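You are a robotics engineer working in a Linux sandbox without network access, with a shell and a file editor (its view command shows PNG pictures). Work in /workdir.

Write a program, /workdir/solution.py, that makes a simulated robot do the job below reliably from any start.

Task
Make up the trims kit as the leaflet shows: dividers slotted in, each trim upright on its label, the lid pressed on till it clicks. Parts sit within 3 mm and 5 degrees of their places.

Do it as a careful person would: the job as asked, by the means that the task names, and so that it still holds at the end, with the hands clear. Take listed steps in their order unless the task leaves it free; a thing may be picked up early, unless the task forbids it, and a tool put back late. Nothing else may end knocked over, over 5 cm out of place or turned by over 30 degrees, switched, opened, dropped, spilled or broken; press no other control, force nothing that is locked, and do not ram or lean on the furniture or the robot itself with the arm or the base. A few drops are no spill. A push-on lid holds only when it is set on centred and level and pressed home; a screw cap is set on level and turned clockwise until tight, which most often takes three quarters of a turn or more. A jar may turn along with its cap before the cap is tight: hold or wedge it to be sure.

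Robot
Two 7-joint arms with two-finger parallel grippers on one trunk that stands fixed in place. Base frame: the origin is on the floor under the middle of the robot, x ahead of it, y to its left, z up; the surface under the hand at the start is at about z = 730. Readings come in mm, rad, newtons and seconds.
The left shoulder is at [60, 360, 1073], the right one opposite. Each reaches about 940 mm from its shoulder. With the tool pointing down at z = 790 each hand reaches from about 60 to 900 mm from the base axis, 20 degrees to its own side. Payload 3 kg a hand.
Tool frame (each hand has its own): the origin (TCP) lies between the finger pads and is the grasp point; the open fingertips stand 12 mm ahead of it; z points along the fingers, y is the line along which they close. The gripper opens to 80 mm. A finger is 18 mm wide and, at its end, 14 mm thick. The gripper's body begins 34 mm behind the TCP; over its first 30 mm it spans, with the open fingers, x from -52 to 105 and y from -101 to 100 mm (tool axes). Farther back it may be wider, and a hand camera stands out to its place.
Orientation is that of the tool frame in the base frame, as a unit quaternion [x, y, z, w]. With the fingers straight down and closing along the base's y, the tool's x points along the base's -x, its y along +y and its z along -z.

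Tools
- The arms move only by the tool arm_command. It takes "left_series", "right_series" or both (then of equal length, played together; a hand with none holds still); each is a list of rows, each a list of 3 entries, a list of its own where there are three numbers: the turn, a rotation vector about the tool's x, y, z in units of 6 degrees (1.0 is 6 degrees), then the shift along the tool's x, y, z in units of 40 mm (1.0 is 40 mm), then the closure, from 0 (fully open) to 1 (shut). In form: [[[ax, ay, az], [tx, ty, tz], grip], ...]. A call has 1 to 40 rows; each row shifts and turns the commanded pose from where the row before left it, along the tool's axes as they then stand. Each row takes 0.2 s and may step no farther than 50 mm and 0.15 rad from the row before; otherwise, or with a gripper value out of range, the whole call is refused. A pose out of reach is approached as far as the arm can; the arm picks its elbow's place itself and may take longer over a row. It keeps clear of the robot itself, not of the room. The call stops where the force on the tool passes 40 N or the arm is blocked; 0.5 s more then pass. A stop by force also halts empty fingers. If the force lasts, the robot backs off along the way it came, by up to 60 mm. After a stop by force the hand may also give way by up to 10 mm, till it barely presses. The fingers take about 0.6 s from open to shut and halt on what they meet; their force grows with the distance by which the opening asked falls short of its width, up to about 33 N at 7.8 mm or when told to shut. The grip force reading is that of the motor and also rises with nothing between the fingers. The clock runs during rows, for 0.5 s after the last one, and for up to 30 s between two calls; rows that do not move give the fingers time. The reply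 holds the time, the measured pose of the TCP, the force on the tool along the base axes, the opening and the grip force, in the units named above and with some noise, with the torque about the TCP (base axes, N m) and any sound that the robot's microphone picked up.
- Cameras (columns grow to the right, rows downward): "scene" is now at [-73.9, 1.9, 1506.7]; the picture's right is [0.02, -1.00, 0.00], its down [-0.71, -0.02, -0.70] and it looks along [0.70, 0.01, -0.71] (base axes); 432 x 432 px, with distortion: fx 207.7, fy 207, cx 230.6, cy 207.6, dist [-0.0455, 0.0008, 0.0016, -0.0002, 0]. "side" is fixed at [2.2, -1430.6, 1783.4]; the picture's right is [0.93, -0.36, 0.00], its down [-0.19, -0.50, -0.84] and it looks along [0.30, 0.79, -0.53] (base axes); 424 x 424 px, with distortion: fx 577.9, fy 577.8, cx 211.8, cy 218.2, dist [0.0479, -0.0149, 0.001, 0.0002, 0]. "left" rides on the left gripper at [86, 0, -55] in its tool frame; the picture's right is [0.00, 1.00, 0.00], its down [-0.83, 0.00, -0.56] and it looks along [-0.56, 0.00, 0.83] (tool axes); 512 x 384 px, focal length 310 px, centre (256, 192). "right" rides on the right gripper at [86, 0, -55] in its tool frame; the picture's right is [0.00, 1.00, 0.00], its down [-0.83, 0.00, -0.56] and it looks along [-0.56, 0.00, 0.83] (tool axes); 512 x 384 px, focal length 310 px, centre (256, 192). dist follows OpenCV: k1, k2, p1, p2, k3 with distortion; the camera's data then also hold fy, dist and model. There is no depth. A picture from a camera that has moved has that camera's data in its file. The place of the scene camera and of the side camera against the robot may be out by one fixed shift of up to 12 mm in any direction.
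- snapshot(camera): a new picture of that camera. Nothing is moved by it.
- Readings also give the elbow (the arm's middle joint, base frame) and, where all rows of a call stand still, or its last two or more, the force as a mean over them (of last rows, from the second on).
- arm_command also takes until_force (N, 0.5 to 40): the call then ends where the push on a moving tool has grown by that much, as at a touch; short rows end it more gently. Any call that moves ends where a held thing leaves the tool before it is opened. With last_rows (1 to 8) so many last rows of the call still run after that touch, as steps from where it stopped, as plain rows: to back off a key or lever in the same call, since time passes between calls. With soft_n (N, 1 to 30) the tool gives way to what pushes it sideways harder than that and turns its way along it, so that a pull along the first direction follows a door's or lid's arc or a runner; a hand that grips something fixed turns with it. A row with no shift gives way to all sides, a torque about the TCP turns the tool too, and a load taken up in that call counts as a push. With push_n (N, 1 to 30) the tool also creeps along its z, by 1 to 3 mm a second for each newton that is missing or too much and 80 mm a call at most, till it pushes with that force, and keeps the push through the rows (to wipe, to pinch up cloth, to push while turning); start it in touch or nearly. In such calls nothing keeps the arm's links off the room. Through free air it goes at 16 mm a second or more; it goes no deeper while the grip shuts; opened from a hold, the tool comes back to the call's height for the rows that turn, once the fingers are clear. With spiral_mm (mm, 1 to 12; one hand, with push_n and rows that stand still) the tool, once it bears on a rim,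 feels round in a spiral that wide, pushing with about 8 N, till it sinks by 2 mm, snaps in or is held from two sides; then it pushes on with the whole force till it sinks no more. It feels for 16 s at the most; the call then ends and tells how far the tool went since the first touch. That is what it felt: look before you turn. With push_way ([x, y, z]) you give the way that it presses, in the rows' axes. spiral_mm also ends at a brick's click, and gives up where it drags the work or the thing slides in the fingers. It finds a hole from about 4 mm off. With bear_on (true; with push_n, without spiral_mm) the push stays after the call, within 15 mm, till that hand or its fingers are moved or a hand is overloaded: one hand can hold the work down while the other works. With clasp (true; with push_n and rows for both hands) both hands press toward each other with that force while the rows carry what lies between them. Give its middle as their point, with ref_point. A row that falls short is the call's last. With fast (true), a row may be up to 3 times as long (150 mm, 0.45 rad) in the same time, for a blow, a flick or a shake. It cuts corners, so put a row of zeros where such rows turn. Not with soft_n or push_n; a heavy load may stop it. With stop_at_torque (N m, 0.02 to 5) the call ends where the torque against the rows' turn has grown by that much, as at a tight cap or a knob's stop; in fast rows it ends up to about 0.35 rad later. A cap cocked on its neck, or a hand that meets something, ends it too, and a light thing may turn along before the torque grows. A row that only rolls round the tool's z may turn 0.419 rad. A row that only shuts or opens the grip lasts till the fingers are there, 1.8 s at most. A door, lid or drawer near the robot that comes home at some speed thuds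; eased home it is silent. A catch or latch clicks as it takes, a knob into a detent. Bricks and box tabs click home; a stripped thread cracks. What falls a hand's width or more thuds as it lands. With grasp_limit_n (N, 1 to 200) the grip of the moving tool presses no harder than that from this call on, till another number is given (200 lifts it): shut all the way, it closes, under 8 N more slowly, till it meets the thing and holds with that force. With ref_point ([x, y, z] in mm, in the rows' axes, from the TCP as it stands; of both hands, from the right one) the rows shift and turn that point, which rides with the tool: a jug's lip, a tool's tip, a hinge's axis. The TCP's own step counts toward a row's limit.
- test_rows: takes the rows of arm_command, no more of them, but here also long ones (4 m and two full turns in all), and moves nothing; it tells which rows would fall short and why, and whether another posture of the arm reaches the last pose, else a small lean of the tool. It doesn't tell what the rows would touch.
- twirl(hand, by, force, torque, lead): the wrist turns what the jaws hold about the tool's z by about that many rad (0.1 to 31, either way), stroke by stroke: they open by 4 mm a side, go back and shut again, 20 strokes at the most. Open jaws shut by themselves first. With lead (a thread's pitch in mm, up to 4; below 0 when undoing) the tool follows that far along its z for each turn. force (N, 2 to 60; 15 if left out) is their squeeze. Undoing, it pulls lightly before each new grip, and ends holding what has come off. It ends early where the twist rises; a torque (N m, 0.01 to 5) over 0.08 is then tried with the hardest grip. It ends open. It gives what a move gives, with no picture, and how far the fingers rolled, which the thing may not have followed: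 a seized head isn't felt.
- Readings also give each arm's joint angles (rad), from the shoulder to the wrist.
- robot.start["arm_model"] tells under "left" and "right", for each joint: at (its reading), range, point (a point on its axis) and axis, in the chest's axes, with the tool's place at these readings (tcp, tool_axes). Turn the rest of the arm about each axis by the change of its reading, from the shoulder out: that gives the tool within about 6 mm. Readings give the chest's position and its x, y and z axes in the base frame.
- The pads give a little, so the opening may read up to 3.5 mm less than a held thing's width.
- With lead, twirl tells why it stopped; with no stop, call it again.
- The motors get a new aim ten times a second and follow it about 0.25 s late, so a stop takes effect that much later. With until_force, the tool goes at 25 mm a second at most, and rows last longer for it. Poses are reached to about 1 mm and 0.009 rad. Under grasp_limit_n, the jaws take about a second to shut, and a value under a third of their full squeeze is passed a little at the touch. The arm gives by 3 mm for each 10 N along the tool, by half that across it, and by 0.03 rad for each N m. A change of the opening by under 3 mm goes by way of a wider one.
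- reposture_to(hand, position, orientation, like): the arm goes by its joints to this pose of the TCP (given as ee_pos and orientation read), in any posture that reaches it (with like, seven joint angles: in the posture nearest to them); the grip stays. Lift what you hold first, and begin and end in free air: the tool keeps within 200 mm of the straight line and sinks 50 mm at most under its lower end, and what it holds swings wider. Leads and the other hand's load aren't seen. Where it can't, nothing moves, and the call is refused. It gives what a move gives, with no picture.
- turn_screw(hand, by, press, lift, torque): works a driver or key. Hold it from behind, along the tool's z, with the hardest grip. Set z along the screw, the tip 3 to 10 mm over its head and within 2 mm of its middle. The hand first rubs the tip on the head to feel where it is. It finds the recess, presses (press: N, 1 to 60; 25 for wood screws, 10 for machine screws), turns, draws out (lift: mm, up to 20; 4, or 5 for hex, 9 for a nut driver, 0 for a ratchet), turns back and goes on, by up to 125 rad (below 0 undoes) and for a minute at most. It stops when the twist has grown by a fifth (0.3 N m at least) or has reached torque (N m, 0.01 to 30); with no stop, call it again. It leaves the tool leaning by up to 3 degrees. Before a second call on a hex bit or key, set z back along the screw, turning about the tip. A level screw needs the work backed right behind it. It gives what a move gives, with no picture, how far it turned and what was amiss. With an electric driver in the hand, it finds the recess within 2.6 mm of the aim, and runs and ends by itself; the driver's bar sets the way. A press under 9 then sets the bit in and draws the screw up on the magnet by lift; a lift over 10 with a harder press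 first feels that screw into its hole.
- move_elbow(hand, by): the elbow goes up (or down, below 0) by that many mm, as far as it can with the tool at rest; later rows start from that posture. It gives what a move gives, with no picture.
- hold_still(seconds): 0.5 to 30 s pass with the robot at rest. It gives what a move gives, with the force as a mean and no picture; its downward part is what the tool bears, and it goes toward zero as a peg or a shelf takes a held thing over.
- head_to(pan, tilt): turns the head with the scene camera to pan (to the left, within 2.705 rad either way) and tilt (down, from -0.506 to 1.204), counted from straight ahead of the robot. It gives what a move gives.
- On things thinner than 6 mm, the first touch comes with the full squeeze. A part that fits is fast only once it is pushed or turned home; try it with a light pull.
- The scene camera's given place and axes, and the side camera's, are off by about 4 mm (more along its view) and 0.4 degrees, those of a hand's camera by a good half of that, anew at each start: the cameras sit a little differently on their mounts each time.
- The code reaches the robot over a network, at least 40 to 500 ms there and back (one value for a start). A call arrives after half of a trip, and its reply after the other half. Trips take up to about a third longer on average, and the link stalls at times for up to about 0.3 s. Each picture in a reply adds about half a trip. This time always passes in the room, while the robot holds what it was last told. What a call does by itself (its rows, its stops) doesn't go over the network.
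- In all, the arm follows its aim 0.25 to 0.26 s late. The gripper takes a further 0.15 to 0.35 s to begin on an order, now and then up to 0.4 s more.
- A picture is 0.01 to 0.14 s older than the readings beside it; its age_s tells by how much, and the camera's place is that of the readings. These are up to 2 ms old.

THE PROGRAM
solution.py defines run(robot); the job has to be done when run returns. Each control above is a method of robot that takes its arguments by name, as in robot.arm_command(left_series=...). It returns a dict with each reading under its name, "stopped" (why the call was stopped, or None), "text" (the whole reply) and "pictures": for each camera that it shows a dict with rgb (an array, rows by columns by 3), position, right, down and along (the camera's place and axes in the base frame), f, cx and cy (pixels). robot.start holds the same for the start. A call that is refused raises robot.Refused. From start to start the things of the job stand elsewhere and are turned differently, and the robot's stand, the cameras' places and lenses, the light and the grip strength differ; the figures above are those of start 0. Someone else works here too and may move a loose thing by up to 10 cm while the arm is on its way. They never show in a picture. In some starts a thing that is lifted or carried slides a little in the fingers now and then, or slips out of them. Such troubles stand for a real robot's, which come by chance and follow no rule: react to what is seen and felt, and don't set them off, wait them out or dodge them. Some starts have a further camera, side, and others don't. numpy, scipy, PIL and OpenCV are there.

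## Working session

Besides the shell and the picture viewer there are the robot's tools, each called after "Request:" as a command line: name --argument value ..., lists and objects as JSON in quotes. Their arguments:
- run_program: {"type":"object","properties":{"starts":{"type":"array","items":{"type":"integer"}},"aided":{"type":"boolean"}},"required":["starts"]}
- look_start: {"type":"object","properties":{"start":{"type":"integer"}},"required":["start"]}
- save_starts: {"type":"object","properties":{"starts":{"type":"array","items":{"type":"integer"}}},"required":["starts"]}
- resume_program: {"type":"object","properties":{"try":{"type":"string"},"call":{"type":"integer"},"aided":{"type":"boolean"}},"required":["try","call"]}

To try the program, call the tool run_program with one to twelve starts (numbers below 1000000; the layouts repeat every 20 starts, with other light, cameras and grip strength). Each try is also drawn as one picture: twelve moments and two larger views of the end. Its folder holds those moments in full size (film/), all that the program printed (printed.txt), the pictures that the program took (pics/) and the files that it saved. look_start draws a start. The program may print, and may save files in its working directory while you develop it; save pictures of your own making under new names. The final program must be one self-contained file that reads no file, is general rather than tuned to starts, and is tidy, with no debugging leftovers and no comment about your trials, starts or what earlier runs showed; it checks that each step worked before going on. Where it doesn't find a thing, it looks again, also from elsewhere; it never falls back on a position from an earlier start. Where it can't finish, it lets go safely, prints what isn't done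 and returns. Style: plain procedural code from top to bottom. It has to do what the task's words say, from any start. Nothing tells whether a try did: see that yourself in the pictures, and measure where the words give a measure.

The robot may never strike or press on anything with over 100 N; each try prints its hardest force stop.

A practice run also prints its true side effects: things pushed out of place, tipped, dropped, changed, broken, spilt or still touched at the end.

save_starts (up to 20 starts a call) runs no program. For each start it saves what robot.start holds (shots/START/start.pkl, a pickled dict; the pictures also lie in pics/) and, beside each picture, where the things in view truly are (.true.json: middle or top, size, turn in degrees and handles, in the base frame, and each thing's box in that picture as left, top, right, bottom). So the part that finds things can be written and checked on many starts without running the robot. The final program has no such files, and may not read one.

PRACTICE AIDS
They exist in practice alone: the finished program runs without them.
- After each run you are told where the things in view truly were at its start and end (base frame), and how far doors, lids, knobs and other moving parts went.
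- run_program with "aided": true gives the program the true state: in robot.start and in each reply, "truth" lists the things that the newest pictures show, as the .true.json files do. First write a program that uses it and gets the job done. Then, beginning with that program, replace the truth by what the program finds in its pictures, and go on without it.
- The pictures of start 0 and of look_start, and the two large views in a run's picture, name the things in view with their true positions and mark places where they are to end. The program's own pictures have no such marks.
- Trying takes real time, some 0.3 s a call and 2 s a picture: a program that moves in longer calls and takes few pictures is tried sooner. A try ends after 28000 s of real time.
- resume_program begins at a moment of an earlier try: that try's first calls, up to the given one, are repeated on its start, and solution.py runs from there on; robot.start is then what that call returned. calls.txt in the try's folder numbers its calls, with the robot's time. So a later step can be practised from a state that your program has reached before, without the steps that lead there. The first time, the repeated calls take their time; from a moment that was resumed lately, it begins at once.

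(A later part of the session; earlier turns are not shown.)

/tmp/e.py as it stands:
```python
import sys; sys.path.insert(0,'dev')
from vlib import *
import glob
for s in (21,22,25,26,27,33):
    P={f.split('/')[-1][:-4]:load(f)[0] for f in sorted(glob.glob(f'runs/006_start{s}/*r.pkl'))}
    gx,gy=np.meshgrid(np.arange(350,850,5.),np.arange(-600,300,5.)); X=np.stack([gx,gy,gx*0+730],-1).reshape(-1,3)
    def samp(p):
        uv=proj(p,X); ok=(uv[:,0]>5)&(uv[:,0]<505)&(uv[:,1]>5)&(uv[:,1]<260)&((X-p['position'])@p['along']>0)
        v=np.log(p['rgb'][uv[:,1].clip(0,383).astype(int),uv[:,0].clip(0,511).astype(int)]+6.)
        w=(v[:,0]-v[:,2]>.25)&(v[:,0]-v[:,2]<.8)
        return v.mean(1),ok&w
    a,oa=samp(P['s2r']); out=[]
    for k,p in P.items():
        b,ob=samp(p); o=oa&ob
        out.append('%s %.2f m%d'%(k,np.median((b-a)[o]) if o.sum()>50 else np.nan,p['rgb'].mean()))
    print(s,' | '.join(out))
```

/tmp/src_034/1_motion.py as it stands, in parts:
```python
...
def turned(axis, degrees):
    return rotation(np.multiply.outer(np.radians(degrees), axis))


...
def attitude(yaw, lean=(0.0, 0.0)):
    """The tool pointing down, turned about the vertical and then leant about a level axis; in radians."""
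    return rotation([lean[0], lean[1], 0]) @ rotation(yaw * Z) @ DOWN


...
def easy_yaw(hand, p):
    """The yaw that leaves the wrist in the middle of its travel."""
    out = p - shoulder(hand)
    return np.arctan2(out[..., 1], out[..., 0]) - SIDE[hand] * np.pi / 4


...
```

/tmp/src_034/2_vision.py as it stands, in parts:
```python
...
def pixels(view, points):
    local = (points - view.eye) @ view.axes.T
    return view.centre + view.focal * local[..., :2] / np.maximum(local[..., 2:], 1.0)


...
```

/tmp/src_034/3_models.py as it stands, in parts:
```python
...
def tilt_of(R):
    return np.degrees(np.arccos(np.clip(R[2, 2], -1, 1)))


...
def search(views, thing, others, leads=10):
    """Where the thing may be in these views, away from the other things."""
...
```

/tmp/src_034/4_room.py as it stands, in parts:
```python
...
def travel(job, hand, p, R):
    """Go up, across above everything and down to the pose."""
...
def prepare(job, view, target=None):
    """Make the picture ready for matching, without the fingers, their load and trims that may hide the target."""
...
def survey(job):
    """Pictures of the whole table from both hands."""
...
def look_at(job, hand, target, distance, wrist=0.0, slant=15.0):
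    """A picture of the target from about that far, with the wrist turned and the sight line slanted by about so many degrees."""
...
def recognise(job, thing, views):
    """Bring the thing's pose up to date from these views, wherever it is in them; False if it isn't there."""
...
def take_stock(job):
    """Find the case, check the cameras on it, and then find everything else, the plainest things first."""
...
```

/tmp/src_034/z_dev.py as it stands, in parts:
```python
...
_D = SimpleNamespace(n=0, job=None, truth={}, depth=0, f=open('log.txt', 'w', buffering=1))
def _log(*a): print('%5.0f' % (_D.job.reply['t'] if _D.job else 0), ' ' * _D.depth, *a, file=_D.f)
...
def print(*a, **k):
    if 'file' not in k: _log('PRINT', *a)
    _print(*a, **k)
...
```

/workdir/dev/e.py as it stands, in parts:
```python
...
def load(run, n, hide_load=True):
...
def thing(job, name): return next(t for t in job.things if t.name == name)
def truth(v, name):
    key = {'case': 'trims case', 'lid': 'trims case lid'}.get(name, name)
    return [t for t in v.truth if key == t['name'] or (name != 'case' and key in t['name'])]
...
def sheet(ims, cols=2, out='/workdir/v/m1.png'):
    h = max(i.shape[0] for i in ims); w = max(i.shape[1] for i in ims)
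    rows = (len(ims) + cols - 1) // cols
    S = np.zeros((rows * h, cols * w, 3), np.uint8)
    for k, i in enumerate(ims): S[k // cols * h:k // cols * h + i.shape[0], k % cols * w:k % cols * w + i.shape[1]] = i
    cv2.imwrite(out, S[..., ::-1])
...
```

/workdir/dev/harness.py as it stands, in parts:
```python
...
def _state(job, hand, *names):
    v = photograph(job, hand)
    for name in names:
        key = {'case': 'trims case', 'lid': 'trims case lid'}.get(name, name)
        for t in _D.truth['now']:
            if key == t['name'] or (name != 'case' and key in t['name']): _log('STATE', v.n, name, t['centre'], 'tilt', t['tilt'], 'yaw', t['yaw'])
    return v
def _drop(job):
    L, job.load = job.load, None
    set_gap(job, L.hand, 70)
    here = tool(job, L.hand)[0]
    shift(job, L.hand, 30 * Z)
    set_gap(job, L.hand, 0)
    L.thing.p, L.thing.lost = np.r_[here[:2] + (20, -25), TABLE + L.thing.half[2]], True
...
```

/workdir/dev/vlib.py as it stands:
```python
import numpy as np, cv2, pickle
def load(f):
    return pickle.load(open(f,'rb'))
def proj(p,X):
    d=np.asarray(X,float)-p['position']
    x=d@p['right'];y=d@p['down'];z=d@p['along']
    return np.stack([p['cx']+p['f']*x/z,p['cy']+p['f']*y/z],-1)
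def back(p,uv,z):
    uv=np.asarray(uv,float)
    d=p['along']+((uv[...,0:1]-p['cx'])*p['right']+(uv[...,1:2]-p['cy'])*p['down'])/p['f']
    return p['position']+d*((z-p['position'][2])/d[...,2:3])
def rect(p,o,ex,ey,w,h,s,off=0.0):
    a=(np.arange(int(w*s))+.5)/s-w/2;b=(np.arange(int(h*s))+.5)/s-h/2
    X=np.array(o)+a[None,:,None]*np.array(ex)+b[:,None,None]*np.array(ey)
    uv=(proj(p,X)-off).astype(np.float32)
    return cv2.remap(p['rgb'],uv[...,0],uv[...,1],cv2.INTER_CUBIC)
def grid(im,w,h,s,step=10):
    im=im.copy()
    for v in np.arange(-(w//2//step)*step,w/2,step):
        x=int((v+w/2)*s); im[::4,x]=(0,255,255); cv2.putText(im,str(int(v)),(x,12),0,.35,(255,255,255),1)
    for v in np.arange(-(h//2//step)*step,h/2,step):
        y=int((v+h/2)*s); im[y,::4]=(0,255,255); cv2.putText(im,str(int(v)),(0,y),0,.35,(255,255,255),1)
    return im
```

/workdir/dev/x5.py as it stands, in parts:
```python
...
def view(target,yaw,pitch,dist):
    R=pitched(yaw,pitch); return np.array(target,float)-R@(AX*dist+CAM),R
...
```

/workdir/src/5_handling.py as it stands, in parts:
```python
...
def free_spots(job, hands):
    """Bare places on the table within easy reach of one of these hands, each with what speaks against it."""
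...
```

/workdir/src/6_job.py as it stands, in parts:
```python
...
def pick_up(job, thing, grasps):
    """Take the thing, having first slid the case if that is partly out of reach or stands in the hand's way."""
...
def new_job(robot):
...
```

```bash
cd /workdir && cat dev/harness.py; cat dev/x9.py; cat dev/regress.py; cat build.sh; cat dev/sub.py
```

```text
# ================= resume harness
def _view(job, run, n):
    d = pickle.load(open(f'/workdir/runs/{run}/v{n:03d}.pkl', 'rb'))
    rgb = cv2.imdecode(d['jpg'], 1)
    return prepare(job, aim_view(job, SimpleNamespace(hand=d['hand'], rgb=rgb, focal=d['focal'], centre=(np.array(rgb.shape[1::-1]) - 1) / 2, tool=d['tool'], gap=d['gap'], n=n)))
def _rebuild(robot, run, n, busy=None):
    job = new_job(robot)
    d = pickle.load(open(f'/workdir/runs/{run}/v{n:03d}.pkl', 'rb'))
    job.mount, job.wood = d['mount'], d['wood']
    job.survey = [_view(job, run, k) for k in range(1, 13)]
    for t, (name, p, R, home) in zip(job.things, d['things']): t.p, t.R, t.home = p, R, home
    job.case.shape = case_shape([one.slot for one in job.dividers if one.home])
    job.busy = busy or d['hand']
    for h in HANDS: job.grip[h] = float(np.clip(1 - gap_of(job, h) / 80, 0, 1))
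    if d['load']:
        h, name, p, R = d['load'][:4]
        t = [t for t in job.things if t.name == name and not t.home][0]
        job.grip[h] = 1.0
        Rt = t.R @ R.T
        job.load = SimpleNamespace(hand=h, thing=t, p=p, R=R, width=t.width, plan=option(t.p - Rt @ p, Rt, t.width + 16, hand=h, direct=True))
    return job
def _state(job, hand, *names):
    v = photograph(job, hand)
    for name in names:
        key = {'case': 'trims case', 'lid': 'trims case lid'}.get(name, name)
        for t in _D.truth['now']:
            if key == t['name'] or (name != 'case' and key in t['name']): _log('STATE', v.n, name, t['centre'], 'tilt', t['tilt'], 'yaw', t['yaw'])
    return v
def _drop(job):
    L, job.load = job.load, None
    set_gap(job, L.hand, 70)
    here = tool(job, L.hand)[0]
    shift(job, L.hand, 30 * Z)
    set_gap(job, L.hand, 0)
    L.thing.p, L.thing.lost = np.r_[here[:2] + (20, -25), TABLE + L.thing.half[2]], True
_SLIP = SimpleNamespace(row=None)
_play = play
def play(job, paths, **options):
    """Emulated slip: the fingers open a little in one row of the next long carry."""
    L = job.load
    if L and _SLIP.row is not None and not options and len(paths.get(L.hand, ())) > 8:
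        poses = paths[L.hand]
        k = min(_SLIP.row, len(poses) - 1); _SLIP.row = None
        rows = rows_for(job, L.hand, poses[:k + 3])
        for row in rows[k:]: row[2] = 1 - (L.width + 6) / 80
        job.reply = job.robot.arm_command(**{L.hand + '_series': rows})
        job.reply = job.robot.arm_command(**{L.hand + '_series': [[[0, 0, 0], [0, 0, 0], 1 - (L.width + 12) / 80]] * 3})
        job.reply = job.robot.arm_command(**{L.hand + '_series': [[[0, 0, 0], [0, 0, 0], 1.0]] * 4})
        _log('EMULATED SLIP row', k, 'of', len(poses), tool(job, L.hand)[0])
        check_load(job)
        raise RuntimeError('emulated slip failed')
    return _play(job, paths, **options)
def run(robot):
    job = new_job(robot)
    rng = np.random.default_rng(int(abs(robot.start['left_force'][0] * 1000 + robot.start['left_ee_pos'][0] * 10)))
    take_stock(job)
    for i, d in enumerate(job.dividers):
        _SLIP.row = int(rng.integers(2, 11))
        if not persist(job, slot_divider, d) or job.faults:
            _log('FAILED', i)
            break
    withdraw(job)
import sys,re,glob,os; sys.path.insert(0,'/workdir/dev')
from e import *
from multiprocessing import Pool
def one(a):
    run,n,name=a
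    job,v=load(run,n)
    c=[t for t in job.things if t.name==name and not t.home] or [thing(job,name)]
    t=min(c,key=lambda t:np.linalg.norm(t.p-v.tool[0]) if t.p is not None else 0)
    v=prepare(job,v,t if name!='case' and t.p is not None else None)
    ok=recognise(job,t,[v]); tr=truth(v,name)
    if not ok or not tr: return run,n,name,None
    return run,n,name,min((t.p-x['centre'] for x in tr),key=np.linalg.norm)
if __name__=='__main__':
    names=sys.argv[1].split(','); todo=[]
    for r in sys.argv[2:]:
      for d in sorted(glob.glob('/workdir/runs/%s*'%r)):
        for l in open(d+'/log.txt'):
            m=re.search(r' see (.*) \[(\d+)\] ',l)
            if m and any(k in m.group(1) for k in names): todo.append((os.path.basename(d),int(m.group(2)),m.group(1)))
    R=Pool(2).map(one,todo)
    E=np.array([np.linalg.norm(r[3]) for r in R if r[3] is not None]); print(len(R),'median',np.median(E),'p95',np.percentile(E,95))
    for r in R:
        if r[3] is None or np.linalg.norm(r[3])>2: print(*r)
#!/bin/sh
cd /workdir
if [ "$1" = final ]; then cat src/[1-9]_*.py > solution.py
elif [ -n "$1" ]; then cat src/[1-9]_*.py src/z_dev.py dev/harness.py "$1" > solution.py
else cat src/[1-9]_*.py src/z_dev.py > solution.py; fi
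python3 -m py_compile solution.py && wc -l solution.py
def sub(f, a, b, n=1):
    import glob
    f = glob.glob('/workdir/src/%s*' % f)[0]
    s = open(f).read(); assert s.count(a) >= 1, (f, a); assert n == 0 or s.count(a) == n, (f, a, s.count(a)); open(f, 'w').write(s.replace(a, b))
def between(f, a, b, new):
    import glob
    f = glob.glob('/workdir/src/%s*' % f)[0]
    s = open(f).read(); i = s.index(a); j = s.index(b, i + 1) if b else len(s); open(f, 'w').write(s[:i] + new + s[j:])
```

```bash
cd /workdir && for f in runs/0{2[2-9],35,36}_*/log.txt; do if ! grep -q EMUL $f; then grep -H -B2 -A7 "PRINT.*slipped" $f | grep -E "slipped|ERR|held" | grep -v "see case" | sed -E "s/\['e0.*'\]//; s/runs\///; s/\/log.txt//" | cut -c1-170; fi; done | head -120
```

```text
022_start17-  329   REPLY ['stopped in row 7 (left hand): the held thing left the tool; the commanded pose is now the measured one']
022_start17:  331  PRINT the blue spool slipped out of the fingers; trying again
022_start17-  334    see blue spool [35] True [766.7 312.2 757. ] tilt 0 yaw -159.6  ERR [-0.3 -0.8  0. ] tilt 0 yaw -147.0
022_start17-  340   see blue spool [36] True [766.2 312.4 757. ] tilt 0 yaw -159.6  ERR [-0.8 -0.6  0. ] tilt 0 yaw -147.0
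022_start17-  352   held blue spool  26.8 [-0.1  0.  19.9] pitch -0.2
022_start17-  478   REPLY ['stopped in row 8 (left hand): the held thing left the tool; the commanded pose is now the measured one']
022_start17:  480  PRINT the press stud tin slipped out of the fingers; trying again
022_start17-  482    see press stud tin [47] True [805.4 212.8 752. ] tilt 0 yaw -141.7  ERR [ 0.4 -0.2  0. ] tilt 0 yaw 158.0
022_start17-  488   see press stud tin [48] True [805.6 213.  752. ] tilt 0 yaw -141.7  ERR [ 0.6 -0.   0. ] tilt 0 yaw 158.0
022_start17-  500   held press stud tin  32.4 [-0.9 -0.  20.2] pitch 0.0
022_start32:  224  PRINT Stopping: the short divider slipped out of the fingers
022_start32-  224  REPLY ['stopped in row 1 (right hand): the held thing left the tool; the commanded pose is now the measured one']
022_start32-  225  PRINT The hand could not be taken clear: stopped in row 1 (right hand): the held thing left the tool; the commanded pose is now the measured one
022_start53-  606   REPLY ['stopped in row 17 (left hand): the held thing left the tool; the commanded pose is now the measured one']
022_start53:  610  PRINT the elastic roll slipped out of the fingers; trying again
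022_start53-  613    see elastic roll [55] True [638.3 203.9 753. ] tilt 0 yaw -142.3 ['e1.07 t0.63 s0.68', 'e0.96 t0.64 s0.68'] ERR [ 0.3 -0.1  0. ] tilt 0 yaw 151.0
022_start53-  620   see elastic roll [56] True [638.4 203.8 753. ] tilt 0 yaw -142.3 ['e1.07 t0.67 s0.68', 'e1.09 t0.67 s0.68'] ERR [ 0.4 -0.2  0. ] tilt 0 yaw 151.0
022_start53-  633   held elastic roll  32.9 [ 0.1  0.  21.2] pitch -0.0
026_start41:  489  PRINT the blue spool slipped out of the fingers; trying again
026_start41-  489    REPLY ['stopped in row 1 (right hand): the held thing left the tool; the commanded pose is now the measured one']
026_start41-  490  PRINT stopped in row 1 (right hand): the held thing left the tool; the commanded pose is now the measured one; trying again
026_start42-  629    REPLY ['stopped in row 6 (right hand): the held thing left the tool; the commanded pose is now the measured one']
026_start42:  631  PRINT the needle tube slipped out of the fingers; trying again
026_start42-  637    see needle tube [44] True [ 450.9 -271.9  742. ] tilt 90 yaw -175.4  ERR [0.9 1.1 0. ] tilt 88 yaw -85.0
026_start42-  651   see needle tube [45] True [ 449.7 -272.3  742. ] tilt 90 yaw -175.6  ERR [-0.3  0.7  0. ] tilt 88 yaw -85.0
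026_start45-  341    REPLY ['stopped in row 12 (left hand): the held thing left the tool; the commanded pose is now the measured one']
026_start45:  346  PRINT the blue spool slipped out of the fingers; trying again
026_start45-  354    see blue spool [33] True [719.3  10.4 757. ] tilt 0 yaw -39.3  ERR [-0.7  0.4  0. ] tilt 0 yaw -27.0
026_start45-  364   see blue spool [34] True [719.9  10.5 757. ] tilt 0 yaw -39.3  ERR [-0.1  0.5  0. ] tilt 0 yaw -27.0
026_start45-  379   held blue spool  26.5 [ 0.3 -0.  19.1] pitch -0.0
026_start45-  777   REPLY ['stopped in row 15 (right hand): the held thing left the tool; the commanded pose is now the measured one']
026_start45:  780  PRINT the elastic roll slipped out of the fingers; trying again
026_start45-  783    see elastic roll [65] True [799.2 -82.4 745.9] tilt 72 yaw 43.0  ERR [104.2  24.6  -7.1] tilt 90 yaw -91.0
026_start45-  789   see elastic roll [66] False [799.2 -82.4 745.9] tilt 72 yaw 43.0  ERR [104.2  24.6  -7.1] tilt 90 yaw -91.0
026_start45-  792    see elastic roll [67] False [799.2 -82.4 745.9] tilt 72 yaw 43.0 [] ERR [104.2  24.6  -7.1] tilt 90 yaw -91.0
029_start58-  242   REPLY ['stopped in row 8 (right hand): the held thing left the tool; the commanded pose is now the measured one']
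029_start58:  246  PRINT the short divider slipped out of the fingers; trying again
029_start58-  250    see short divider [29] False [ 671.8 -320.1  750. ] tilt 0 yaw 90.3  ERR [ 30.8 -10.1  11. ] tilt 90 yaw -88.0
029_start58-  255    see short divider [30] False [ 671.8 -320.1  750. ] tilt 0 yaw 90.3  ERR [ 30.8 -10.1  11. ] tilt 90 yaw -88.0
029_start58-  263    see short divider [31] False [ 671.8 -320.1  750. ] tilt 0 yaw 90.3  ERR [ 30.8 -10.1  11. ] tilt 90 yaw -88.0
029_start58-  291    see short divider [32, 33] False [ 671.8 -320.1  750. ] tilt 0 yaw 90.3  ERR [ 0.8 -5.1 -8. ] tilt 0 yaw -90.0
029_start61:  373  PRINT the red spool slipped out of the fingers; trying again
029_start61-  377   off red spool [38] None ERR [ 215.2 -110.8    6. ] tilt 180 yaw 163.0
029_start61-  380    see red spool [39] True [491.5  98.  749. ] tilt 0 yaw 61.9  ERR [-0.5 -0.   0. ] tilt 180 yaw 163.0
029_start63-  151   REPLY ['stopped in row 13 (right hand): the held thing left the tool; the commanded pose is now the measured one']
029_start63:  156  PRINT the long divider slipped out of the fingers; trying again
029_start63-  159    see long divider [24] False [ 616.1 -325.6  750. ] tilt 0 yaw 90.3  ERR [-12.9  20.4  -5. ] tilt 37 yaw -90.0
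029_start63-  165    see long divider [25] False [ 616.1 -325.6  750. ] tilt 0 yaw 90.3  ERR [-12.9  20.4  -5. ] tilt 37 yaw -90.0
029_start63-  173    see long divider [26] False [ 616.1 -325.6  750. ] tilt 0 yaw 90.3  ERR [-12.9  20.4  -5. ] tilt 37 yaw -90.0
029_start63-  205    see long divider [27, 28] False [ 616.1 -325.6  750. ] tilt 0 yaw 90.3  ERR [-12.9  20.4  -5. ] tilt 37 yaw -90.0
035_start68-  492   REPLY ['stopped in row 8 (right hand): the held thing left the tool; the commanded pose is now the measured one']
035_start68:  495  PRINT the red spool slipped out of the fingers; trying again
035_start68-  498   off red spool [42] None ERR [ 121.  -234.3   -2. ] tilt 0 yaw 164.0
035_start68-  506    see red spool [43] True [547.2 127.5 757. ] tilt 0 yaw 55.6  ERR [-0.8  0.5  0. ] tilt 0 yaw 164.0
035_start68-  516   see red spool [44] True [547.7 127.5 757. ] tilt 0 yaw 55.6  ERR [-0.3  0.5  0. ] tilt 0 yaw 164.0
035_start69-  134   REPLY ['stopped in row 11 (right hand): the held thing left the tool; the commanded pose is now the measured one']
035_start69:  138  PRINT the short divider slipped out of the fingers; trying again
035_start69-  151    dropped [22, 23, 24] 120 (array([ 633.3, -105. ,  743.7]), 'e1.13 t0.73 s1.85 tilt 91', 'ERR [ 0.3 -0.   0.7] tilt 92 yaw -99.0')
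035_start69-  151    dropped_in (array([ 633.3, -105. ,  743.7]), 'e1.13 t0.73 s1.85 tilt 91', 'ERR [ 0.3 -0.   0.7] tilt 92 yaw -99.0')
036_start72-  555   held press stud tin  33.4 [ 0.8 -0.   6.4] pitch 19.7
036_start72:  558  PRINT the press stud tin slipped out of the fingers; trying again
036_start72-  567   off press stud tin [44] None ERR [-116.2 -318.4   -5. ] tilt 89 yaw 166.0
036_start72-  576    see press stud tin [45] True [995.3 101.4 743.2] tilt 41 yaw -87.6  ERR [ 121.3 -141.6  -11.8] tilt 89 yaw 166.0
036_start74-  222   REPLY ['stopped in row 14 (right hand): the held thing left the tool; the commanded pose is now the measured one']
036_start74:  226  PRINT the short divider slipped out of the fingers; trying again
036_start74-  240    dropped [28, 29, 30] 120 (array([ 666.6, -214.9,  758.4]), 'e0.86 t0.51 s2.06 tilt 0', 'ERR [20.6 20.1  0.4] tilt 0 yaw -91.0')
036_start74-  240    dropped_in (array([ 666.6, -214.9,  758.4]), 'e0.86 t0.51 s2.06 tilt 0', 'ERR [20.6 20.1  0.4] tilt 0 yaw -91.0')
036_start74-  261    held short divider  2.2 [13.3 -0.  15.3] pitch -0.3
036_start74-  379   REPLY ['stopped in row 17 (left hand): the held thing left the tool; the commanded pose is now the measured one']
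036_start74:  384  PRINT the blue spool slipped out of the fingers; trying again
036_start74-  387   off blue spool [38] None ERR [ -51.2 -102.2    6. ] tilt 0 yaw -101.0
036_start74-  390    see blue spool [39] True [709.1 161.7 749. ] tilt 0 yaw -166.7  ERR [ 0.1 -0.3  0. ] tilt 0 yaw -101.0
036_start74-  397   see blue spool [40] True [708.8 161.8 749. ] tilt 0 yaw -166.7  ERR [-0.2 -0.2  0. ] tilt 0 yaw -101.0
036_start74-  678   REPLY ['stopped in row 7 (left hand): the held thing left the tool; the commanded pose is now the measured one']
036_start74:  681  PRINT the elastic roll slipped out of the fingers; trying again
036_start74-  685   off elastic roll [62] None ERR [ 138.6 -320.3    6. ] tilt 0 yaw -12.0
036_start74-  689    see elastic roll [63] True [454.2 257.8 745. ] tilt 0 yaw 137.4 ['e1.05 t0.56 s0.69', 'e1.08 t0.56 s0.69'] ERR [ 0.2 -0.2  0. ] tilt 0 yaw -12.0
036_start74-  695   see elastic roll [64] True [454.  258.5 745. ] tilt 0 yaw 137.4 ['e1.05 t0.65 s0.68', 'e1.07 t0.65 s0.68'] ERR [-0.   0.5  0. ] tilt 0 yaw -12.0
036_start76-  260   REPLY ['stopped in row 10 (left hand): the held thing left the tool; the commanded pose is now the measured one']
036_start76:  264  PRINT the needle tube slipped out of the fingers; trying again
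036_start76-  267   off needle tube [30] None ERR [-379.3 -355.4   -1.5] tilt 0 yaw -135.0
036_start76-  272    see needle tube [31] True [764.2 344.6 757.5] tilt 0 yaw 29.7  ERR [ 0.2 -0.4  0.5] tilt 0 yaw -135.0
036_start76-  279   see needle tube [32] True [764.6 344.9 757.5] tilt 0 yaw 29.7  ERR [ 0.6 -0.1  0.5] tilt 0 yaw -135.0
```

```bash
cd /workdir && cp -r src /tmp/src_036 && cat > dev/x10.py <<'EOF'
def run(robot):
    """Lay every trim on its side somewhere and photograph it from several sides."""
    job = new_job(robot)
    rng = np.random.default_rng(int(abs(robot.start['left_force'][0] * 1000 + robot.start['left_ee_pos'][0] * 10)))
    take_stock(job)
    for t in sorted(job.trims, key=lambda t: t.colour not in ('grey', 'orange', 'yellow', 'black')):
        if t.colour in ('blue',): continue
        try:
            pick_up(job, t, trim_grasps)
            hand = job.load.hand
            spots = free_spots(job, [hand])[:40]
            spot = spots[rng.integers(len(spots))][0]
            R = attitude(easy_yaw(hand, spot) + rng.uniform(-1.6, 1.6)) @ turned(Y, 0)
            R = R @ turned(Y, -52)
            travel(job, hand, np.r_[spot[:2], 800] , R)
            _drop(job)
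            job.robot.hold_still(seconds=2)
            _state(job, hand, t.name)
            tr = [x for x in _D.truth['now'] if t.name in x['name']]
            if tr: t.p = np.array(tr[0]['centre'], float)
            for wrist in (0, 100, -100):
                look_at(job, hand, t.p + np.r_[rng.uniform(-40, 40, 2), 0], 310, wrist, 33)
            for wrist in (50, -60):
                look_at(job, hand, t.p, 150, wrist, 30)
            t.lost = False; t.R = np.eye(3)
        except Mishap as m:
            _log('PRINT', m)
    survey(job)
EOF
./build.sh dev/x10.py
```

```text
1940 solution.py
```

Request:
run_program --starts '[8,9,10,11]' --aided true

```text
start 8: the program ran to its end; ended at 525 s after 250 calls; force stops 1, the hardest at 40 N; side effects: none; picture: runs/037_start8/film.png
truly, at the start (base frame, mm): trims case middle [638.0, -134.0, 756.0], turned -94.0 degrees; long divider middle [558.0, -455.0, 758.0], turned -90.0 degrees; short divider middle [591.0, -395.0, 758.0], turned -90.0 degrees; short divider middle [621.0, -515.0, 758.0], turned -90.0 degrees; short divider middle [651.0, -395.0, 758.0], turned -90.0 degrees; small white spool middle [450.0, -36.0, 749.0], turned -66.0 degrees; small red spool middle [548.0, 128.0, 757.0], turned 157.0 degrees; small blue spool middle [749.0, 116.0, 757.0], turned -76.0 degrees; needle tube middle [737.0, 355.0, 749.0], turned -150.0 degrees; elastic roll middle [428.0, 327.0, 745.0], turned 52.0 degrees; size label roll middle [785.0, -196.0, 745.0], turned -34.0 degrees; orange button pot middle [771.0, 178.0, 756.0], turned 65.0 degrees; press stud tin middle [479.0, -127.0, 744.0], turned -55.0 degrees; trims case lid middle [751.0, -455.0, 752.0], turned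 -90.0 degrees; small pink spool middle [562.0, 206.0, 757.0], turned -90.0 degrees; purple button pot middle [637.0, 273.0, 756.0], turned -90.0 degrees
truly, at the end (base frame, mm): trims case middle [638.0, -134.0, 756.0], turned -94.0 degrees; long divider middle [558.0, -455.0, 758.0], turned -90.0 degrees; short divider middle [591.0, -395.0, 758.0], turned -90.0 degrees; short divider middle [621.0, -515.0, 758.0], turned -90.0 degrees; short divider middle [651.0, -395.0, 758.0], turned -90.0 degrees; small white spool middle [367.0, -31.0, 744.0], turned -63.0 degrees; small red spool middle [427.0, 179.0, 744.0], turned 110.0 degrees; small blue spool middle [749.0, 116.0, 757.0], turned -76.0 degrees; needle tube middle [737.0, 355.0, 749.0], turned -150.0 degrees; elastic roll middle [737.0, 355.0, 784.0], turned 53.0 degrees; size label roll middle [463.0, -205.0, 747.0], turned -33.0 degrees; orange button pot middle [581.0, 420.0, 747.0], turned -4.0 degrees; press stud tin middle [399.0, 60.0, 747.0], turned 92.0 degrees; trims case lid middle [751.0, -455.0, 752.0], turned -90.0 degrees; trims kit parts board middle [683.0, -455.0, 740.0], turned -90.0 degrees; purple button pot middle [637.0, 273.0, 756.0], turned -90.0 degrees

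start 9: the program ran to its end; ended at 502 s after 279 calls; force stops 0; side effects: none; picture: runs/037_start9/film.png
truly, at the start (base frame, mm): trims case middle [604.0, 42.0, 756.0], turned 166.0 degrees; long divider middle [608.0, -255.0, 758.0], turned -90.0 degrees; short divider middle [641.0, -195.0, 758.0], turned -90.0 degrees; short divider middle [671.0, -315.0, 758.0], turned -90.0 degrees; short divider middle [701.0, -195.0, 758.0], turned -90.0 degrees; small white spool middle [519.0, 183.0, 749.0], turned -47.0 degrees; small red spool middle [734.0, 176.0, 749.0], turned 164.0 degrees; small blue spool middle [771.0, 247.0, 757.0], turned -146.0 degrees; needle tube middle [828.0, 333.0, 757.0], turned -12.0 degrees; elastic roll middle [674.0, 431.0, 753.0], turned -179.0 degrees; size label roll middle [792.0, 467.0, 753.0], turned 64.0 degrees; orange button pot middle [488.0, 557.0, 748.0], turned 85.0 degrees; press stud tin middle [591.0, 209.0, 744.0], turned -54.0 degrees; trims case lid middle [855.0, -305.0, 750.0], turned 83.0 degrees; small pink spool middle [628.0, 409.0, 757.0], turned -90.0 degrees; purple button pot middle [703.0, 477.0, 756.0], turned -90.0 degrees
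truly, at the end (base frame, mm): trims case middle [604.0, 42.0, 756.0], turned 166.0 degrees; long divider middle [608.0, -255.0, 758.0], turned -90.0 degrees; short divider middle [641.0, -195.0, 758.0], turned -90.0 degrees; short divider middle [671.0, -315.0, 758.0], turned -90.0 degrees; short divider middle [701.0, -195.0, 758.0], turned -90.0 degrees; small white spool middle [461.0, 242.0, 744.0], turned 98.0 degrees; small red spool middle [461.0, -93.0, 744.0], turned -150.0 degrees; small blue spool middle [771.0, 247.0, 757.0], turned -146.0 degrees; needle tube middle [460.0, 398.0, 742.0], turned 54.0 degrees; elastic roll middle [423.0, 310.0, 753.0], turned 174.0 degrees; size label roll middle [738.0, 450.0, 753.0], turned 62.0 degrees; orange button pot middle [399.0, 150.0, 747.0], turned -41.0 degrees; press stud tin middle [379.0, -92.0, 747.0], turned -27.0 degrees; trims case lid middle [855.0, -305.0, 750.0], turned 83.0 degrees; blue jersey middle [492.0, -740.0, 752.0]; small pink spool middle [628.0, 409.0, 757.0], turned -90.0 degrees

start 10: the program ran to its end; ended at 650 s after 301 calls; force stops 0; side effects: none; picture: runs/037_start10/film.png
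truly, at the start (base frame, mm): trims case middle [531.0, 1.0, 756.0], turned -19.0 degrees; long divider middle [558.0, -305.0, 758.0], turned -90.0 degrees; short divider middle [591.0, -245.0, 758.0], turned -90.0 degrees; short divider middle [621.0, -365.0, 758.0], turned -90.0 degrees; short divider middle [651.0, -245.0, 758.0], turned -90.0 degrees; small white spool middle [580.0, 512.0, 749.0], turned -173.0 degrees; small red spool middle [779.0, 395.0, 757.0], turned -101.0 degrees; small blue spool middle [785.0, 327.0, 757.0], turned -16.0 degrees; needle tube middle [471.0, 402.0, 749.0], turned 39.0 degrees; elastic roll middle [749.0, 267.0, 753.0], turned 113.0 degrees; size label roll middle [715.0, -87.0, 745.0], turned 164.0 degrees; orange button pot middle [417.0, 234.0, 748.0], turned 89.0 degrees; press stud tin middle [592.0, 239.0, 752.0], turned -122.0 degrees; trims case lid middle [794.0, -430.0, 749.0], turned -107.0 degrees; small pink spool middle [578.0, 359.0, 757.0], turned -90.0 degrees; purple button pot middle [653.0, 427.0, 756.0], turned -90.0 degrees
truly, at the end (base frame, mm): trims case middle [531.0, 1.0, 756.0], turned -19.0 degrees; long divider middle [558.0, -305.0, 758.0], turned -90.0 degrees; short divider middle [591.0, -245.0, 758.0], turned -90.0 degrees; short divider middle [621.0, -365.0, 758.0], turned -90.0 degrees; short divider middle [651.0, -245.0, 758.0], turned -90.0 degrees; small white spool middle [641.0, 147.0, 744.0], turned -167.0 degrees; small red spool middle [430.0, 298.0, 744.0], turned -158.0 degrees; small blue spool middle [785.0, 327.0, 757.0], turned -16.0 degrees; needle tube middle [560.0, -146.0, 742.0], turned -87.0 degrees; elastic roll middle [414.0, -100.0, 753.0], turned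 -41.0 degrees; size label roll middle [450.0, -225.0, 753.0], turned -134.0 degrees; orange button pot middle [401.0, 209.0, 747.0], turned 35.0 degrees; press stud tin middle [399.0, -149.0, 747.0], turned -151.0 degrees; trims case lid middle [794.0, -430.0, 749.0], turned -107.0 degrees; small pink spool middle [578.0, 359.0, 757.0], turned -90.0 degrees; purple button pot middle [653.0, 427.0, 756.0], turned -90.0 degrees

start 11: the program ran to its end; ended at 549 s after 283 calls; force stops 0; side effects: trims needles on the floor; picture: runs/037_start11/film.png
truly, at the start (base frame, mm): trims case middle [489.0, -190.0, 756.0], turned -22.0 degrees; long divider middle [558.0, -505.0, 758.0], turned -90.0 degrees; short divider middle [591.0, -445.0, 758.0], turned -90.0 degrees; short divider middle [621.0, -565.0, 758.0], turned -90.0 degrees; short divider middle [651.0, -445.0, 758.0], turned -90.0 degrees; small white spool middle [517.0, 306.0, 749.0], turned 8.0 degrees; small red spool middle [620.0, 304.0, 749.0], turned -118.0 degrees; small blue spool middle [470.0, 40.0, 749.0], turned 118.0 degrees; needle tube middle [612.0, 99.0, 757.0], turned 32.0 degrees; elastic roll middle [814.0, 180.0, 753.0], turned -78.0 degrees; size label roll middle [463.0, -37.0, 745.0], turned 102.0 degrees; orange button pot middle [779.0, -155.0, 748.0], turned -12.0 degrees; press stud tin middle [780.0, 49.0, 752.0], turned -85.0 degrees; trims case lid middle [751.0, -505.0, 752.0], turned -90.0 degrees; small pink spool middle [578.0, 159.0, 757.0], turned -90.0 degrees; purple button pot middle [653.0, 227.0, 756.0], turned -90.0 degrees
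truly, at the end (base frame, mm): trims case middle [489.0, -190.0, 756.0], turned -22.0 degrees; long divider middle [558.0, -505.0, 758.0], turned -90.0 degrees; short divider middle [591.0, -445.0, 758.0], turned -90.0 degrees; short divider middle [621.0, -565.0, 758.0], turned -90.0 degrees; short divider middle [651.0, -445.0, 758.0], turned -90.0 degrees; small white spool middle [493.0, -31.0, 744.0], turned 93.0 degrees; small red spool middle [397.0, 89.0, 744.0], turned 93.0 degrees; small blue spool middle [470.0, 40.0, 749.0], turned 118.0 degrees; needle tube middle [800.0, 638.0, 12.0], turned -33.0 degrees; elastic roll middle [434.0, 273.0, 747.0], turned -65.0 degrees; size label roll middle [434.0, -28.0, 747.0], turned 109.0 degrees; orange button pot middle [461.0, -361.0, 747.0], turned -20.0 degrees; press stud tin middle [483.0, 186.0, 744.0], turned -71.0 degrees; trims case lid middle [751.0, -505.0, 752.0], turned -90.0 degrees; trims kit parts board middle [683.0, -505.0, 740.0], turned -90.0 degrees; purple button pot middle [653.0, 227.0, 756.0], turned -90.0 degrees
```

```bash
cd /workdir && sed -n 19,200p runs/037_start8/log.txt | sed -E "s/\['e0.*'\]//" | cut -c1-190
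```

```text
  106  see press stud tin [19] True [ 478.6 -127.1  744. ] tilt 0 yaw 170.2  ERR [-0.4 -0.1  0. ] tilt 0 yaw -55.0
  106  plan 2496 ('right', array([ 478.6, -127.1,  764. ]), 'lean 0 gap 52 cost 0', 'direct', '', '')
  121  held press stud tin  31.7 [ 0.7 -0.  20.2] pitch -0.2
  132  STATE 20 press stud tin [399.0, 60.0, 747.0] tilt 89 yaw 92.0
  171  plan 2496 ('left', array([771.7, 178.5, 779. ]), 'lean 0 gap 52 cost 0', 'direct', '', '')
  176  see orange button pot [26] True [770.7 178.5 756. ] tilt 0 yaw 41.9  ERR [-0.3  0.5  0. ] tilt 0 yaw 65.0
  176  plan 2496 ('left', array([770.7, 178.5, 779. ]), 'lean 0 gap 52 cost 0', 'direct', '', '')
  190  held orange button pot  32.4 [ 0.3 -0.  23.5] pitch 0.3
  196  JOINTS left [-1.33, 1.086, 1.005, 2.03, -0.117, 0.918, -1.99] short [ 0.5  0.1 -0.2]
  201  STATE 27 orange button pot [581.0, 420.0, 747.0] tilt 88 yaw -4.0
  209  JOINTS left [-1.293, 0.082, 1.033, 2.367, -0.103, 0.73, -0.841] short [0.4 0.8 0.3]
  213  JOINTS left [-1.222, -0.248, 1.265, 2.505, 0.347, 0.745, 0.866] short [-1.2 -1.3 -0.2]
  221  JOINTS left [-1.286, 0.719, 1.258, 1.991, -0.799, 1.054, -2.108] short [ 0.6  0.3 -0.2]
  232  JOINTS left [-1.225, 0.62, 1.045, 2.231, -0.829, 0.756, -1.316] short [0.3 0.1 0.2]
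  239  JOINTS left [-2.583, 0.55, 2.131, 2.663, -0.607, 0.887, 0.037] short [-0.1 -0.7 -0.4]
  239  REPOSTURE left [-0.457, -0.312, 0.042, 2.695, 0.016, 0.759, -0.431] None
  244  plan 2496 ('right', array([ 785.3, -195.8,  766. ]), 'lean 0 gap 52 cost 0', 'direct', '', '')
  250  see size label roll [33] True [ 784.6 -196.   745. ] tilt 0 yaw 23.0 ['e1.04 t0.81 s0.68', 'e1.08 t0.81 s0.68'] ERR [-0.4 -0.   0. ] tilt 0 yaw -34.0
  250  plan 2496 ('right', array([ 784.6, -196. ,  766. ]), 'lean 0 gap 52 cost 0', 'direct', '', '')
  264  held size label roll  32.9 [-0.3 -0.  21.1] pitch -0.3
  274  STATE 34 size label roll [463.0, -205.0, 747.0] tilt 90 yaw -33.0
  281  JOINTS right [-2.3, 0.342, 2.381, 2.7, -0.356, 0.728, -0.677] short [-0.5 -0.3 -0.3]
  286  JOINTS right [-1.744, -0.049, 2.063, 2.391, 0.063, 0.73, -2.681] short [-0.6  1.  -0. ]
  294  JOINTS right [-1.993, 0.281, 2.423, 2.663, -0.284, 0.714, 1.347] short [ 0.8 -0.2 -0.2]
  301  JOINTS right [-1.792, -0.19, 2.159, 2.602, 0.363, 0.464, -1.979] short [-0.   0.9  0.1]
  306  JOINTS right [-1.239, -0.333, 1.752, 2.67, 0.71, 0.515, -0.225] short [-0.3 -0.5  0.4]
  309  REPOSTURE right [-0.459, -0.311, 0.042, 2.695, 0.019, 0.757, -0.433] None
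  312  plan 2496 ('left', array([428. , 327.5, 766. ]), 'lean 0 gap 52 cost 0', 'direct', '', '')
  319  see elastic roll [40] True [427.9 326.6 745. ] tilt 0 yaw 136.4 ['e1.10 t0.68 s0.68', 'e1.12 t0.68 s0.68'] ERR [-0.1 -0.4  0. ] tilt 0 yaw 52.0
  319  plan 2496 ('left', array([427.9, 326.6, 766. ]), 'lean 0 gap 52 cost 0', 'direct', '', '')
  332  held elastic roll  32.5 [-0.5  0.  21.4] pitch 0.1
  332  REPLY ['stopped in row 30 (left hand): the force on the tool passed its limit at 40 N (the readings are from after the stop); the commanded pose is now the measured one']
  332  stop left [399.6, -119.5, 812.3] [-0.2, -0.5, 0.8] gap 32.5
  339  PRINT stopped in row 30 (left hand): the force on the tool passed its limit at 40 N (the readings are from after the stop); the commanded pose is now the measured one
  339  plan 2496 ('left', array([737.4, 355.1, 758. ]), 'lean 0 gap 42 cost 100', '', '', '')
  348  see needle tube [41] True [737.3 354.4 749.5] tilt 0 yaw -31.7  ERR [ 0.3 -0.6  0.5] tilt 0 yaw -150.0
  348  plan 2496 ('left', array([737.3, 354.4, 758. ]), 'lean 0 gap 42 cost 100', '', '', '')
  352  stop left [737.6, 354.3, 764.9] [0.1, 0.3, 1.1] gap 41.4
  357  PRINT the fingers met something on the way to the needle tube
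  357  plan 2496 ('left', array([548.2, 127.5, 776.9]), 'lean 0 gap 46 cost 0', 'direct', '', '')
  365  see red spool [42] True [548.1 127.2 757. ] tilt 0 yaw -61.1  ERR [ 0.1 -0.8  0. ] tilt 0 yaw 157.0
  365  plan 2496 ('left', array([548.1, 127.2, 776.9]), 'lean 0 gap 46 cost 0', 'direct', '', '')
  380  held red spool  26.6 [ 0.2 -0.  19.9] pitch -0.3
  391  STATE 43 red spool [427.0, 179.0, 744.0] tilt 90 yaw 110.0
  422  plan 2496 ('left', array([450.5, -35.9, 768.9]), 'lean 0 gap 46 cost 0', 'direct', '', '')
  430  see white spool [49] True [450.7 -36.5 749. ] tilt 0 yaw 137.9  ERR [-0.3 -0.5  0. ] tilt 0 yaw -65.0
  430  plan 2496 ('left', array([450.7, -36.5, 768.9]), 'lean 0 gap 46 cost 0', 'direct', '', '')
  445  held white spool  27.0 [-0.1  0.  19.5] pitch 0.1
  456  STATE 50 white spool [367.0, -31.0, 744.0] tilt 90 yaw -63.0
  464  JOINTS left [-0.178, -0.274, 1.04, 2.588, 0.361, 0.724, -1.201] short [-0.4 -0.1  0.6]
  469  JOINTS left [-0.297, -0.644, 1.351, 2.56, 0.815, 0.932, 0.543] short [ 0.7 -0.2  0.2]
  476  JOINTS left [-1.674, -0.45, 2.41, 1.932, 0.372, 0.908, -2.85] short [-0.5  0.1 -0. ]
  483  JOINTS left [-1.0, -0.506, 1.993, 2.445, 0.833, 0.639, -0.496] short [ 1.  -0.6 -0.4]
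  488  JOINTS left [-1.454, -0.372, 2.353, 2.363, 0.496, 0.569, -2.231] short [-0.5  0.4 -0.1]
  494  JOINTS left [-2.56, 0.565, 2.107, 2.662, -0.63, 0.902, 0.054] short [-1.6  0.4 -1.6]
  494  REPOSTURE left [-0.464, -0.312, 0.047, 2.695, 0.019, 0.757, -0.435] None
```

```bash
cd /workdir && cat > dev/lying.py <<'EOF'
"""Search for lying trims as if lost; and for trims that are not in the view."""
import sys,re,glob,os; sys.path.insert(0,'/workdir/dev')
from e import *
from multiprocessing import Pool
def setup(run,n,name):
    job,v=load(run,n); job.load=None
    for o in job.trims:   # true places of the other trims
        tr=truth(v,o.name)
        if tr and o.p is not None and np.linalg.norm(o.p-tr[0]['centre'])>5: o.p=np.array(tr[0]['centre'],float)
    t=thing(job,name); t.lost=True; t.home=False
    return job,prepare(job,v),t
def one(a):
    run,n,name=a
    job,v,t=setup(run,n,name)
    tr=truth(v,name)
    seen=[]
    import e
    old=e.convincing
    def spy(job,views,th,fit,*a):
        r=old(job,views,th,fit,*a); seen.append((fit,r)); return r
    e.convincing=spy
    ok=recognise(job,t,[v]); e.convincing=old
    c=np.array(tr[0]['centre']) if tr else None
    px=pixels(v,c) if tr else None
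    inview=bool(tr) and (np.abs(px-v.centre)<v.centre-10).all() and v.tones[int(px[1]),int(px[0]),3]>0
    f=next((f for f,r in seen if ok and f.p is t.p),None)
    d=np.linalg.norm(t.p-c) if ok and tr else None
    res='miss' if not ok else 'FALSE' if d is None or d>25 else 'rough' if d>4 or abs(tilt_of(t.R)-tr[0]['tilt'])>8 else 'ok'
    if res=='miss' and not inview: res='absent'
    return run,n,name,res,'' if not tr else 'dist %.0f'%np.linalg.norm(c-v.eye), '' if f is None else '%s tilt %.0f e%.2f t%.2f s%.2f'%(t.p-c if res!='FALSE' else t.p,tilt_of(t.R),f.edges,f.tones,f.share)
def cases():
    todo=[]
    for d in sorted(glob.glob('/workdir/runs/037*')):
        for l in open(d+'/log.txt'):
            m=re.search(r'STATE (\d+) (.*) \[.*tilt (\d+)',l)
            if m and int(m.group(3))>45: todo+=[(os.path.basename(d),int(m.group(1))+k,m.group(2)) for k in range(1,6)]
    return todo+[('036_start72',n,'press stud tin') for n in (45,46,48,49,51,52,56,57,59,60)]
if __name__=='__main__':
    todo=[c for c in cases() if len(sys.argv)<2 or any(k in c[2] for k in sys.argv[1].split(','))]
    R=Pool(2).map(one,todo)
    import collections
    for name in sorted({r[2] for r in R}): print(name, dict(collections.Counter(r[3] for r in R if r[2]==name)))
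    for r in R:
        if r[3] not in('ok','absent'): print(*r)
EOF
time python3 dev/lying.py
```

```text
elastic roll {'ok': 10, 'rough': 4, 'FALSE': 1}
needle tube {'ok': 10, 'absent': 4, 'FALSE': 1}
orange button pot {'ok': 18, 'miss': 1, 'rough': 1}
press stud tin {'rough': 9, 'FALSE': 12, 'miss': 3, 'absent': 1}
red spool {'ok': 20}
size label roll {'ok': 14, 'rough': 1}
white spool {'FALSE': 1, 'ok': 19}
037_start10 21 press stud tin rough dist 300 [-0.5 -2.4 -3. ] tilt 18 e0.47 t0.64 s0.83
037_start10 22 press stud tin FALSE dist 318 [ 665.7 -479.2  741.1] tilt 22 e0.45 t0.46 s0.85
037_start10 23 press stud tin rough dist 306 [ 4.5 -5.8  3.6] tilt 22 e0.57 t0.35 s0.81
037_start10 24 press stud tin rough dist 206 [ 3.5 -3.5 -4.7] tilt 14 e0.43 t0.68 s0.83
037_start10 25 press stud tin miss dist 204 
037_start10 43 elastic roll rough dist 322 [ 3.8  0.9 -6. ] tilt 90 e0.56 t0.45 s0.70
037_start10 63 white spool FALSE dist 321 [633.7 161.9 765.2] tilt 11 e0.37 t0.47 s0.70
037_start11 36 size label roll rough dist 330 [-3.4 -0.4 -2. ] tilt 0 e0.44 t0.58 s0.69
037_start11 42 elastic roll FALSE dist 312 [545.1 435.8 747. ] tilt 90 e0.42 t0.62 s0.47
037_start11 44 elastic roll rough dist 332 [-1.7 -0.5 -2. ] tilt 0 e0.65 t0.45 s0.69
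037_start11 52 needle tube FALSE dist 1291 [713.1 419.3 752.9] tilt 35 e0.56 t0.26 s0.32
037_start8 21 press stud tin FALSE dist 303 [643.2 469.7 752.3] tilt 47 e0.37 t0.73 s0.62
037_start8 22 press stud tin rough dist 330 [-3.3 -1.4 -3. ] tilt 0 e0.46 t0.70 s0.84
037_start8 23 press stud tin rough dist 320 [ 3.2  0.  -3. ] tilt 0 e0.39 t0.70 s0.84
037_start8 24 press stud tin rough dist 198 [ 0.4 -1.1 -0.9] tilt 22 e0.45 t0.73 s0.83
037_start8 25 press stud tin rough dist 199 [ 2.   0.6 -4.4] tilt 17 e0.44 t0.69 s0.83
037_start8 30 orange button pot miss dist 301 
037_start9 21 press stud tin rough dist 311 [-0.3  2.8  3.3] tilt 12 e0.47 t0.40 s0.84
037_start9 22 press stud tin miss dist 307 
037_start9 23 press stud tin miss dist 304 
037_start9 24 press stud tin rough dist 201 [-4.9  6.   4.5] tilt 14 e0.38 t0.55 s0.83
037_start9 25 press stud tin FALSE dist 203 [301.4  17.3 758.6] tilt 44 e0.39 t0.50 s0.80
037_start9 32 orange button pot rough dist 201 [11.5  9.  -4.7] tilt 37 e0.45 t0.25 s0.77
037_start9 37 elastic roll rough dist 302 [ 1.5  1.4 -3.8] tilt 48 e1.04 t0.56 s0.68
037_start9 38 elastic roll rough dist 325 [5.3 0.2 2. ] tilt 90 e0.65 t0.54 s0.51
036_start72 45 press stud tin FALSE dist 288 [993.8 103.4 745. ] tilt 41 e0.80 t0.38 s0.58
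036_start72 48 press stud tin FALSE dist 164 [1025.4  100.3  745.2] tilt 43 e0.61 t0.43 s0.81
036_start72 49 press stud tin FALSE dist 208 [1022.6   69.8  760.6] tilt 54 e0.43 t0.77 s0.79
036_start72 51 press stud tin FALSE dist 220 [1026.8   61.5  752.5] tilt 55 e0.42 t0.80 s0.79
036_start72 52 press stud tin FALSE dist 267 [ 711.5 -334.   745. ] tilt 21 e0.68 t0.44 s0.85
036_start72 56 press stud tin FALSE dist 798 [1026.1 -338.1  744.6] tilt 64 e0.52 t0.78 s0.76
036_start72 57 press stud tin FALSE dist 701 [1038.3 -338.9  748. ] tilt 50 e0.38 t0.74 s0.79
036_start72 59 press stud tin FALSE dist 737 [1029.6 -343.   761. ] tilt 47 e0.43 t0.73 s0.78
036_start72 60 press stud tin FALSE dist 731 [1031.6 -342.4  755.6] tilt 106 e0.71 t0.38 s0.84
real	0m58.522s
user	1m48.633s
sys	0m3.686s
```

```bash
cd /workdir && cat > dev/crops.py <<'EOF'
import sys; sys.path.insert(0,'/workdir/dev')
from lying import *
ims=[]
for run,n,name in cases():
    if sys.argv[1] not in name: continue
    job,v=load(run,n); tr=truth(v,name)
    if not tr: continue
    c=np.array(tr[0]['centre']); u=pixels(v,c); r=int(34*v.focal/np.linalg.norm(c-v.eye))
    if not (np.abs(u-v.centre)<v.centre-10).all(): continue
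    im=cv2.resize(cv2.getRectSubPix(v.rgb,(2*r,2*r),tuple(map(float,u))),(250,250),interpolation=cv2.INTER_CUBIC)
    cv2.putText(im,'%s %d'%(run[9:],n),(4,16),0,0.5,(255,255,0),1); ims.append(im)
sheet(ims,5)
EOF
python3 dev/crops.py tin
```

```text
(no output)
```

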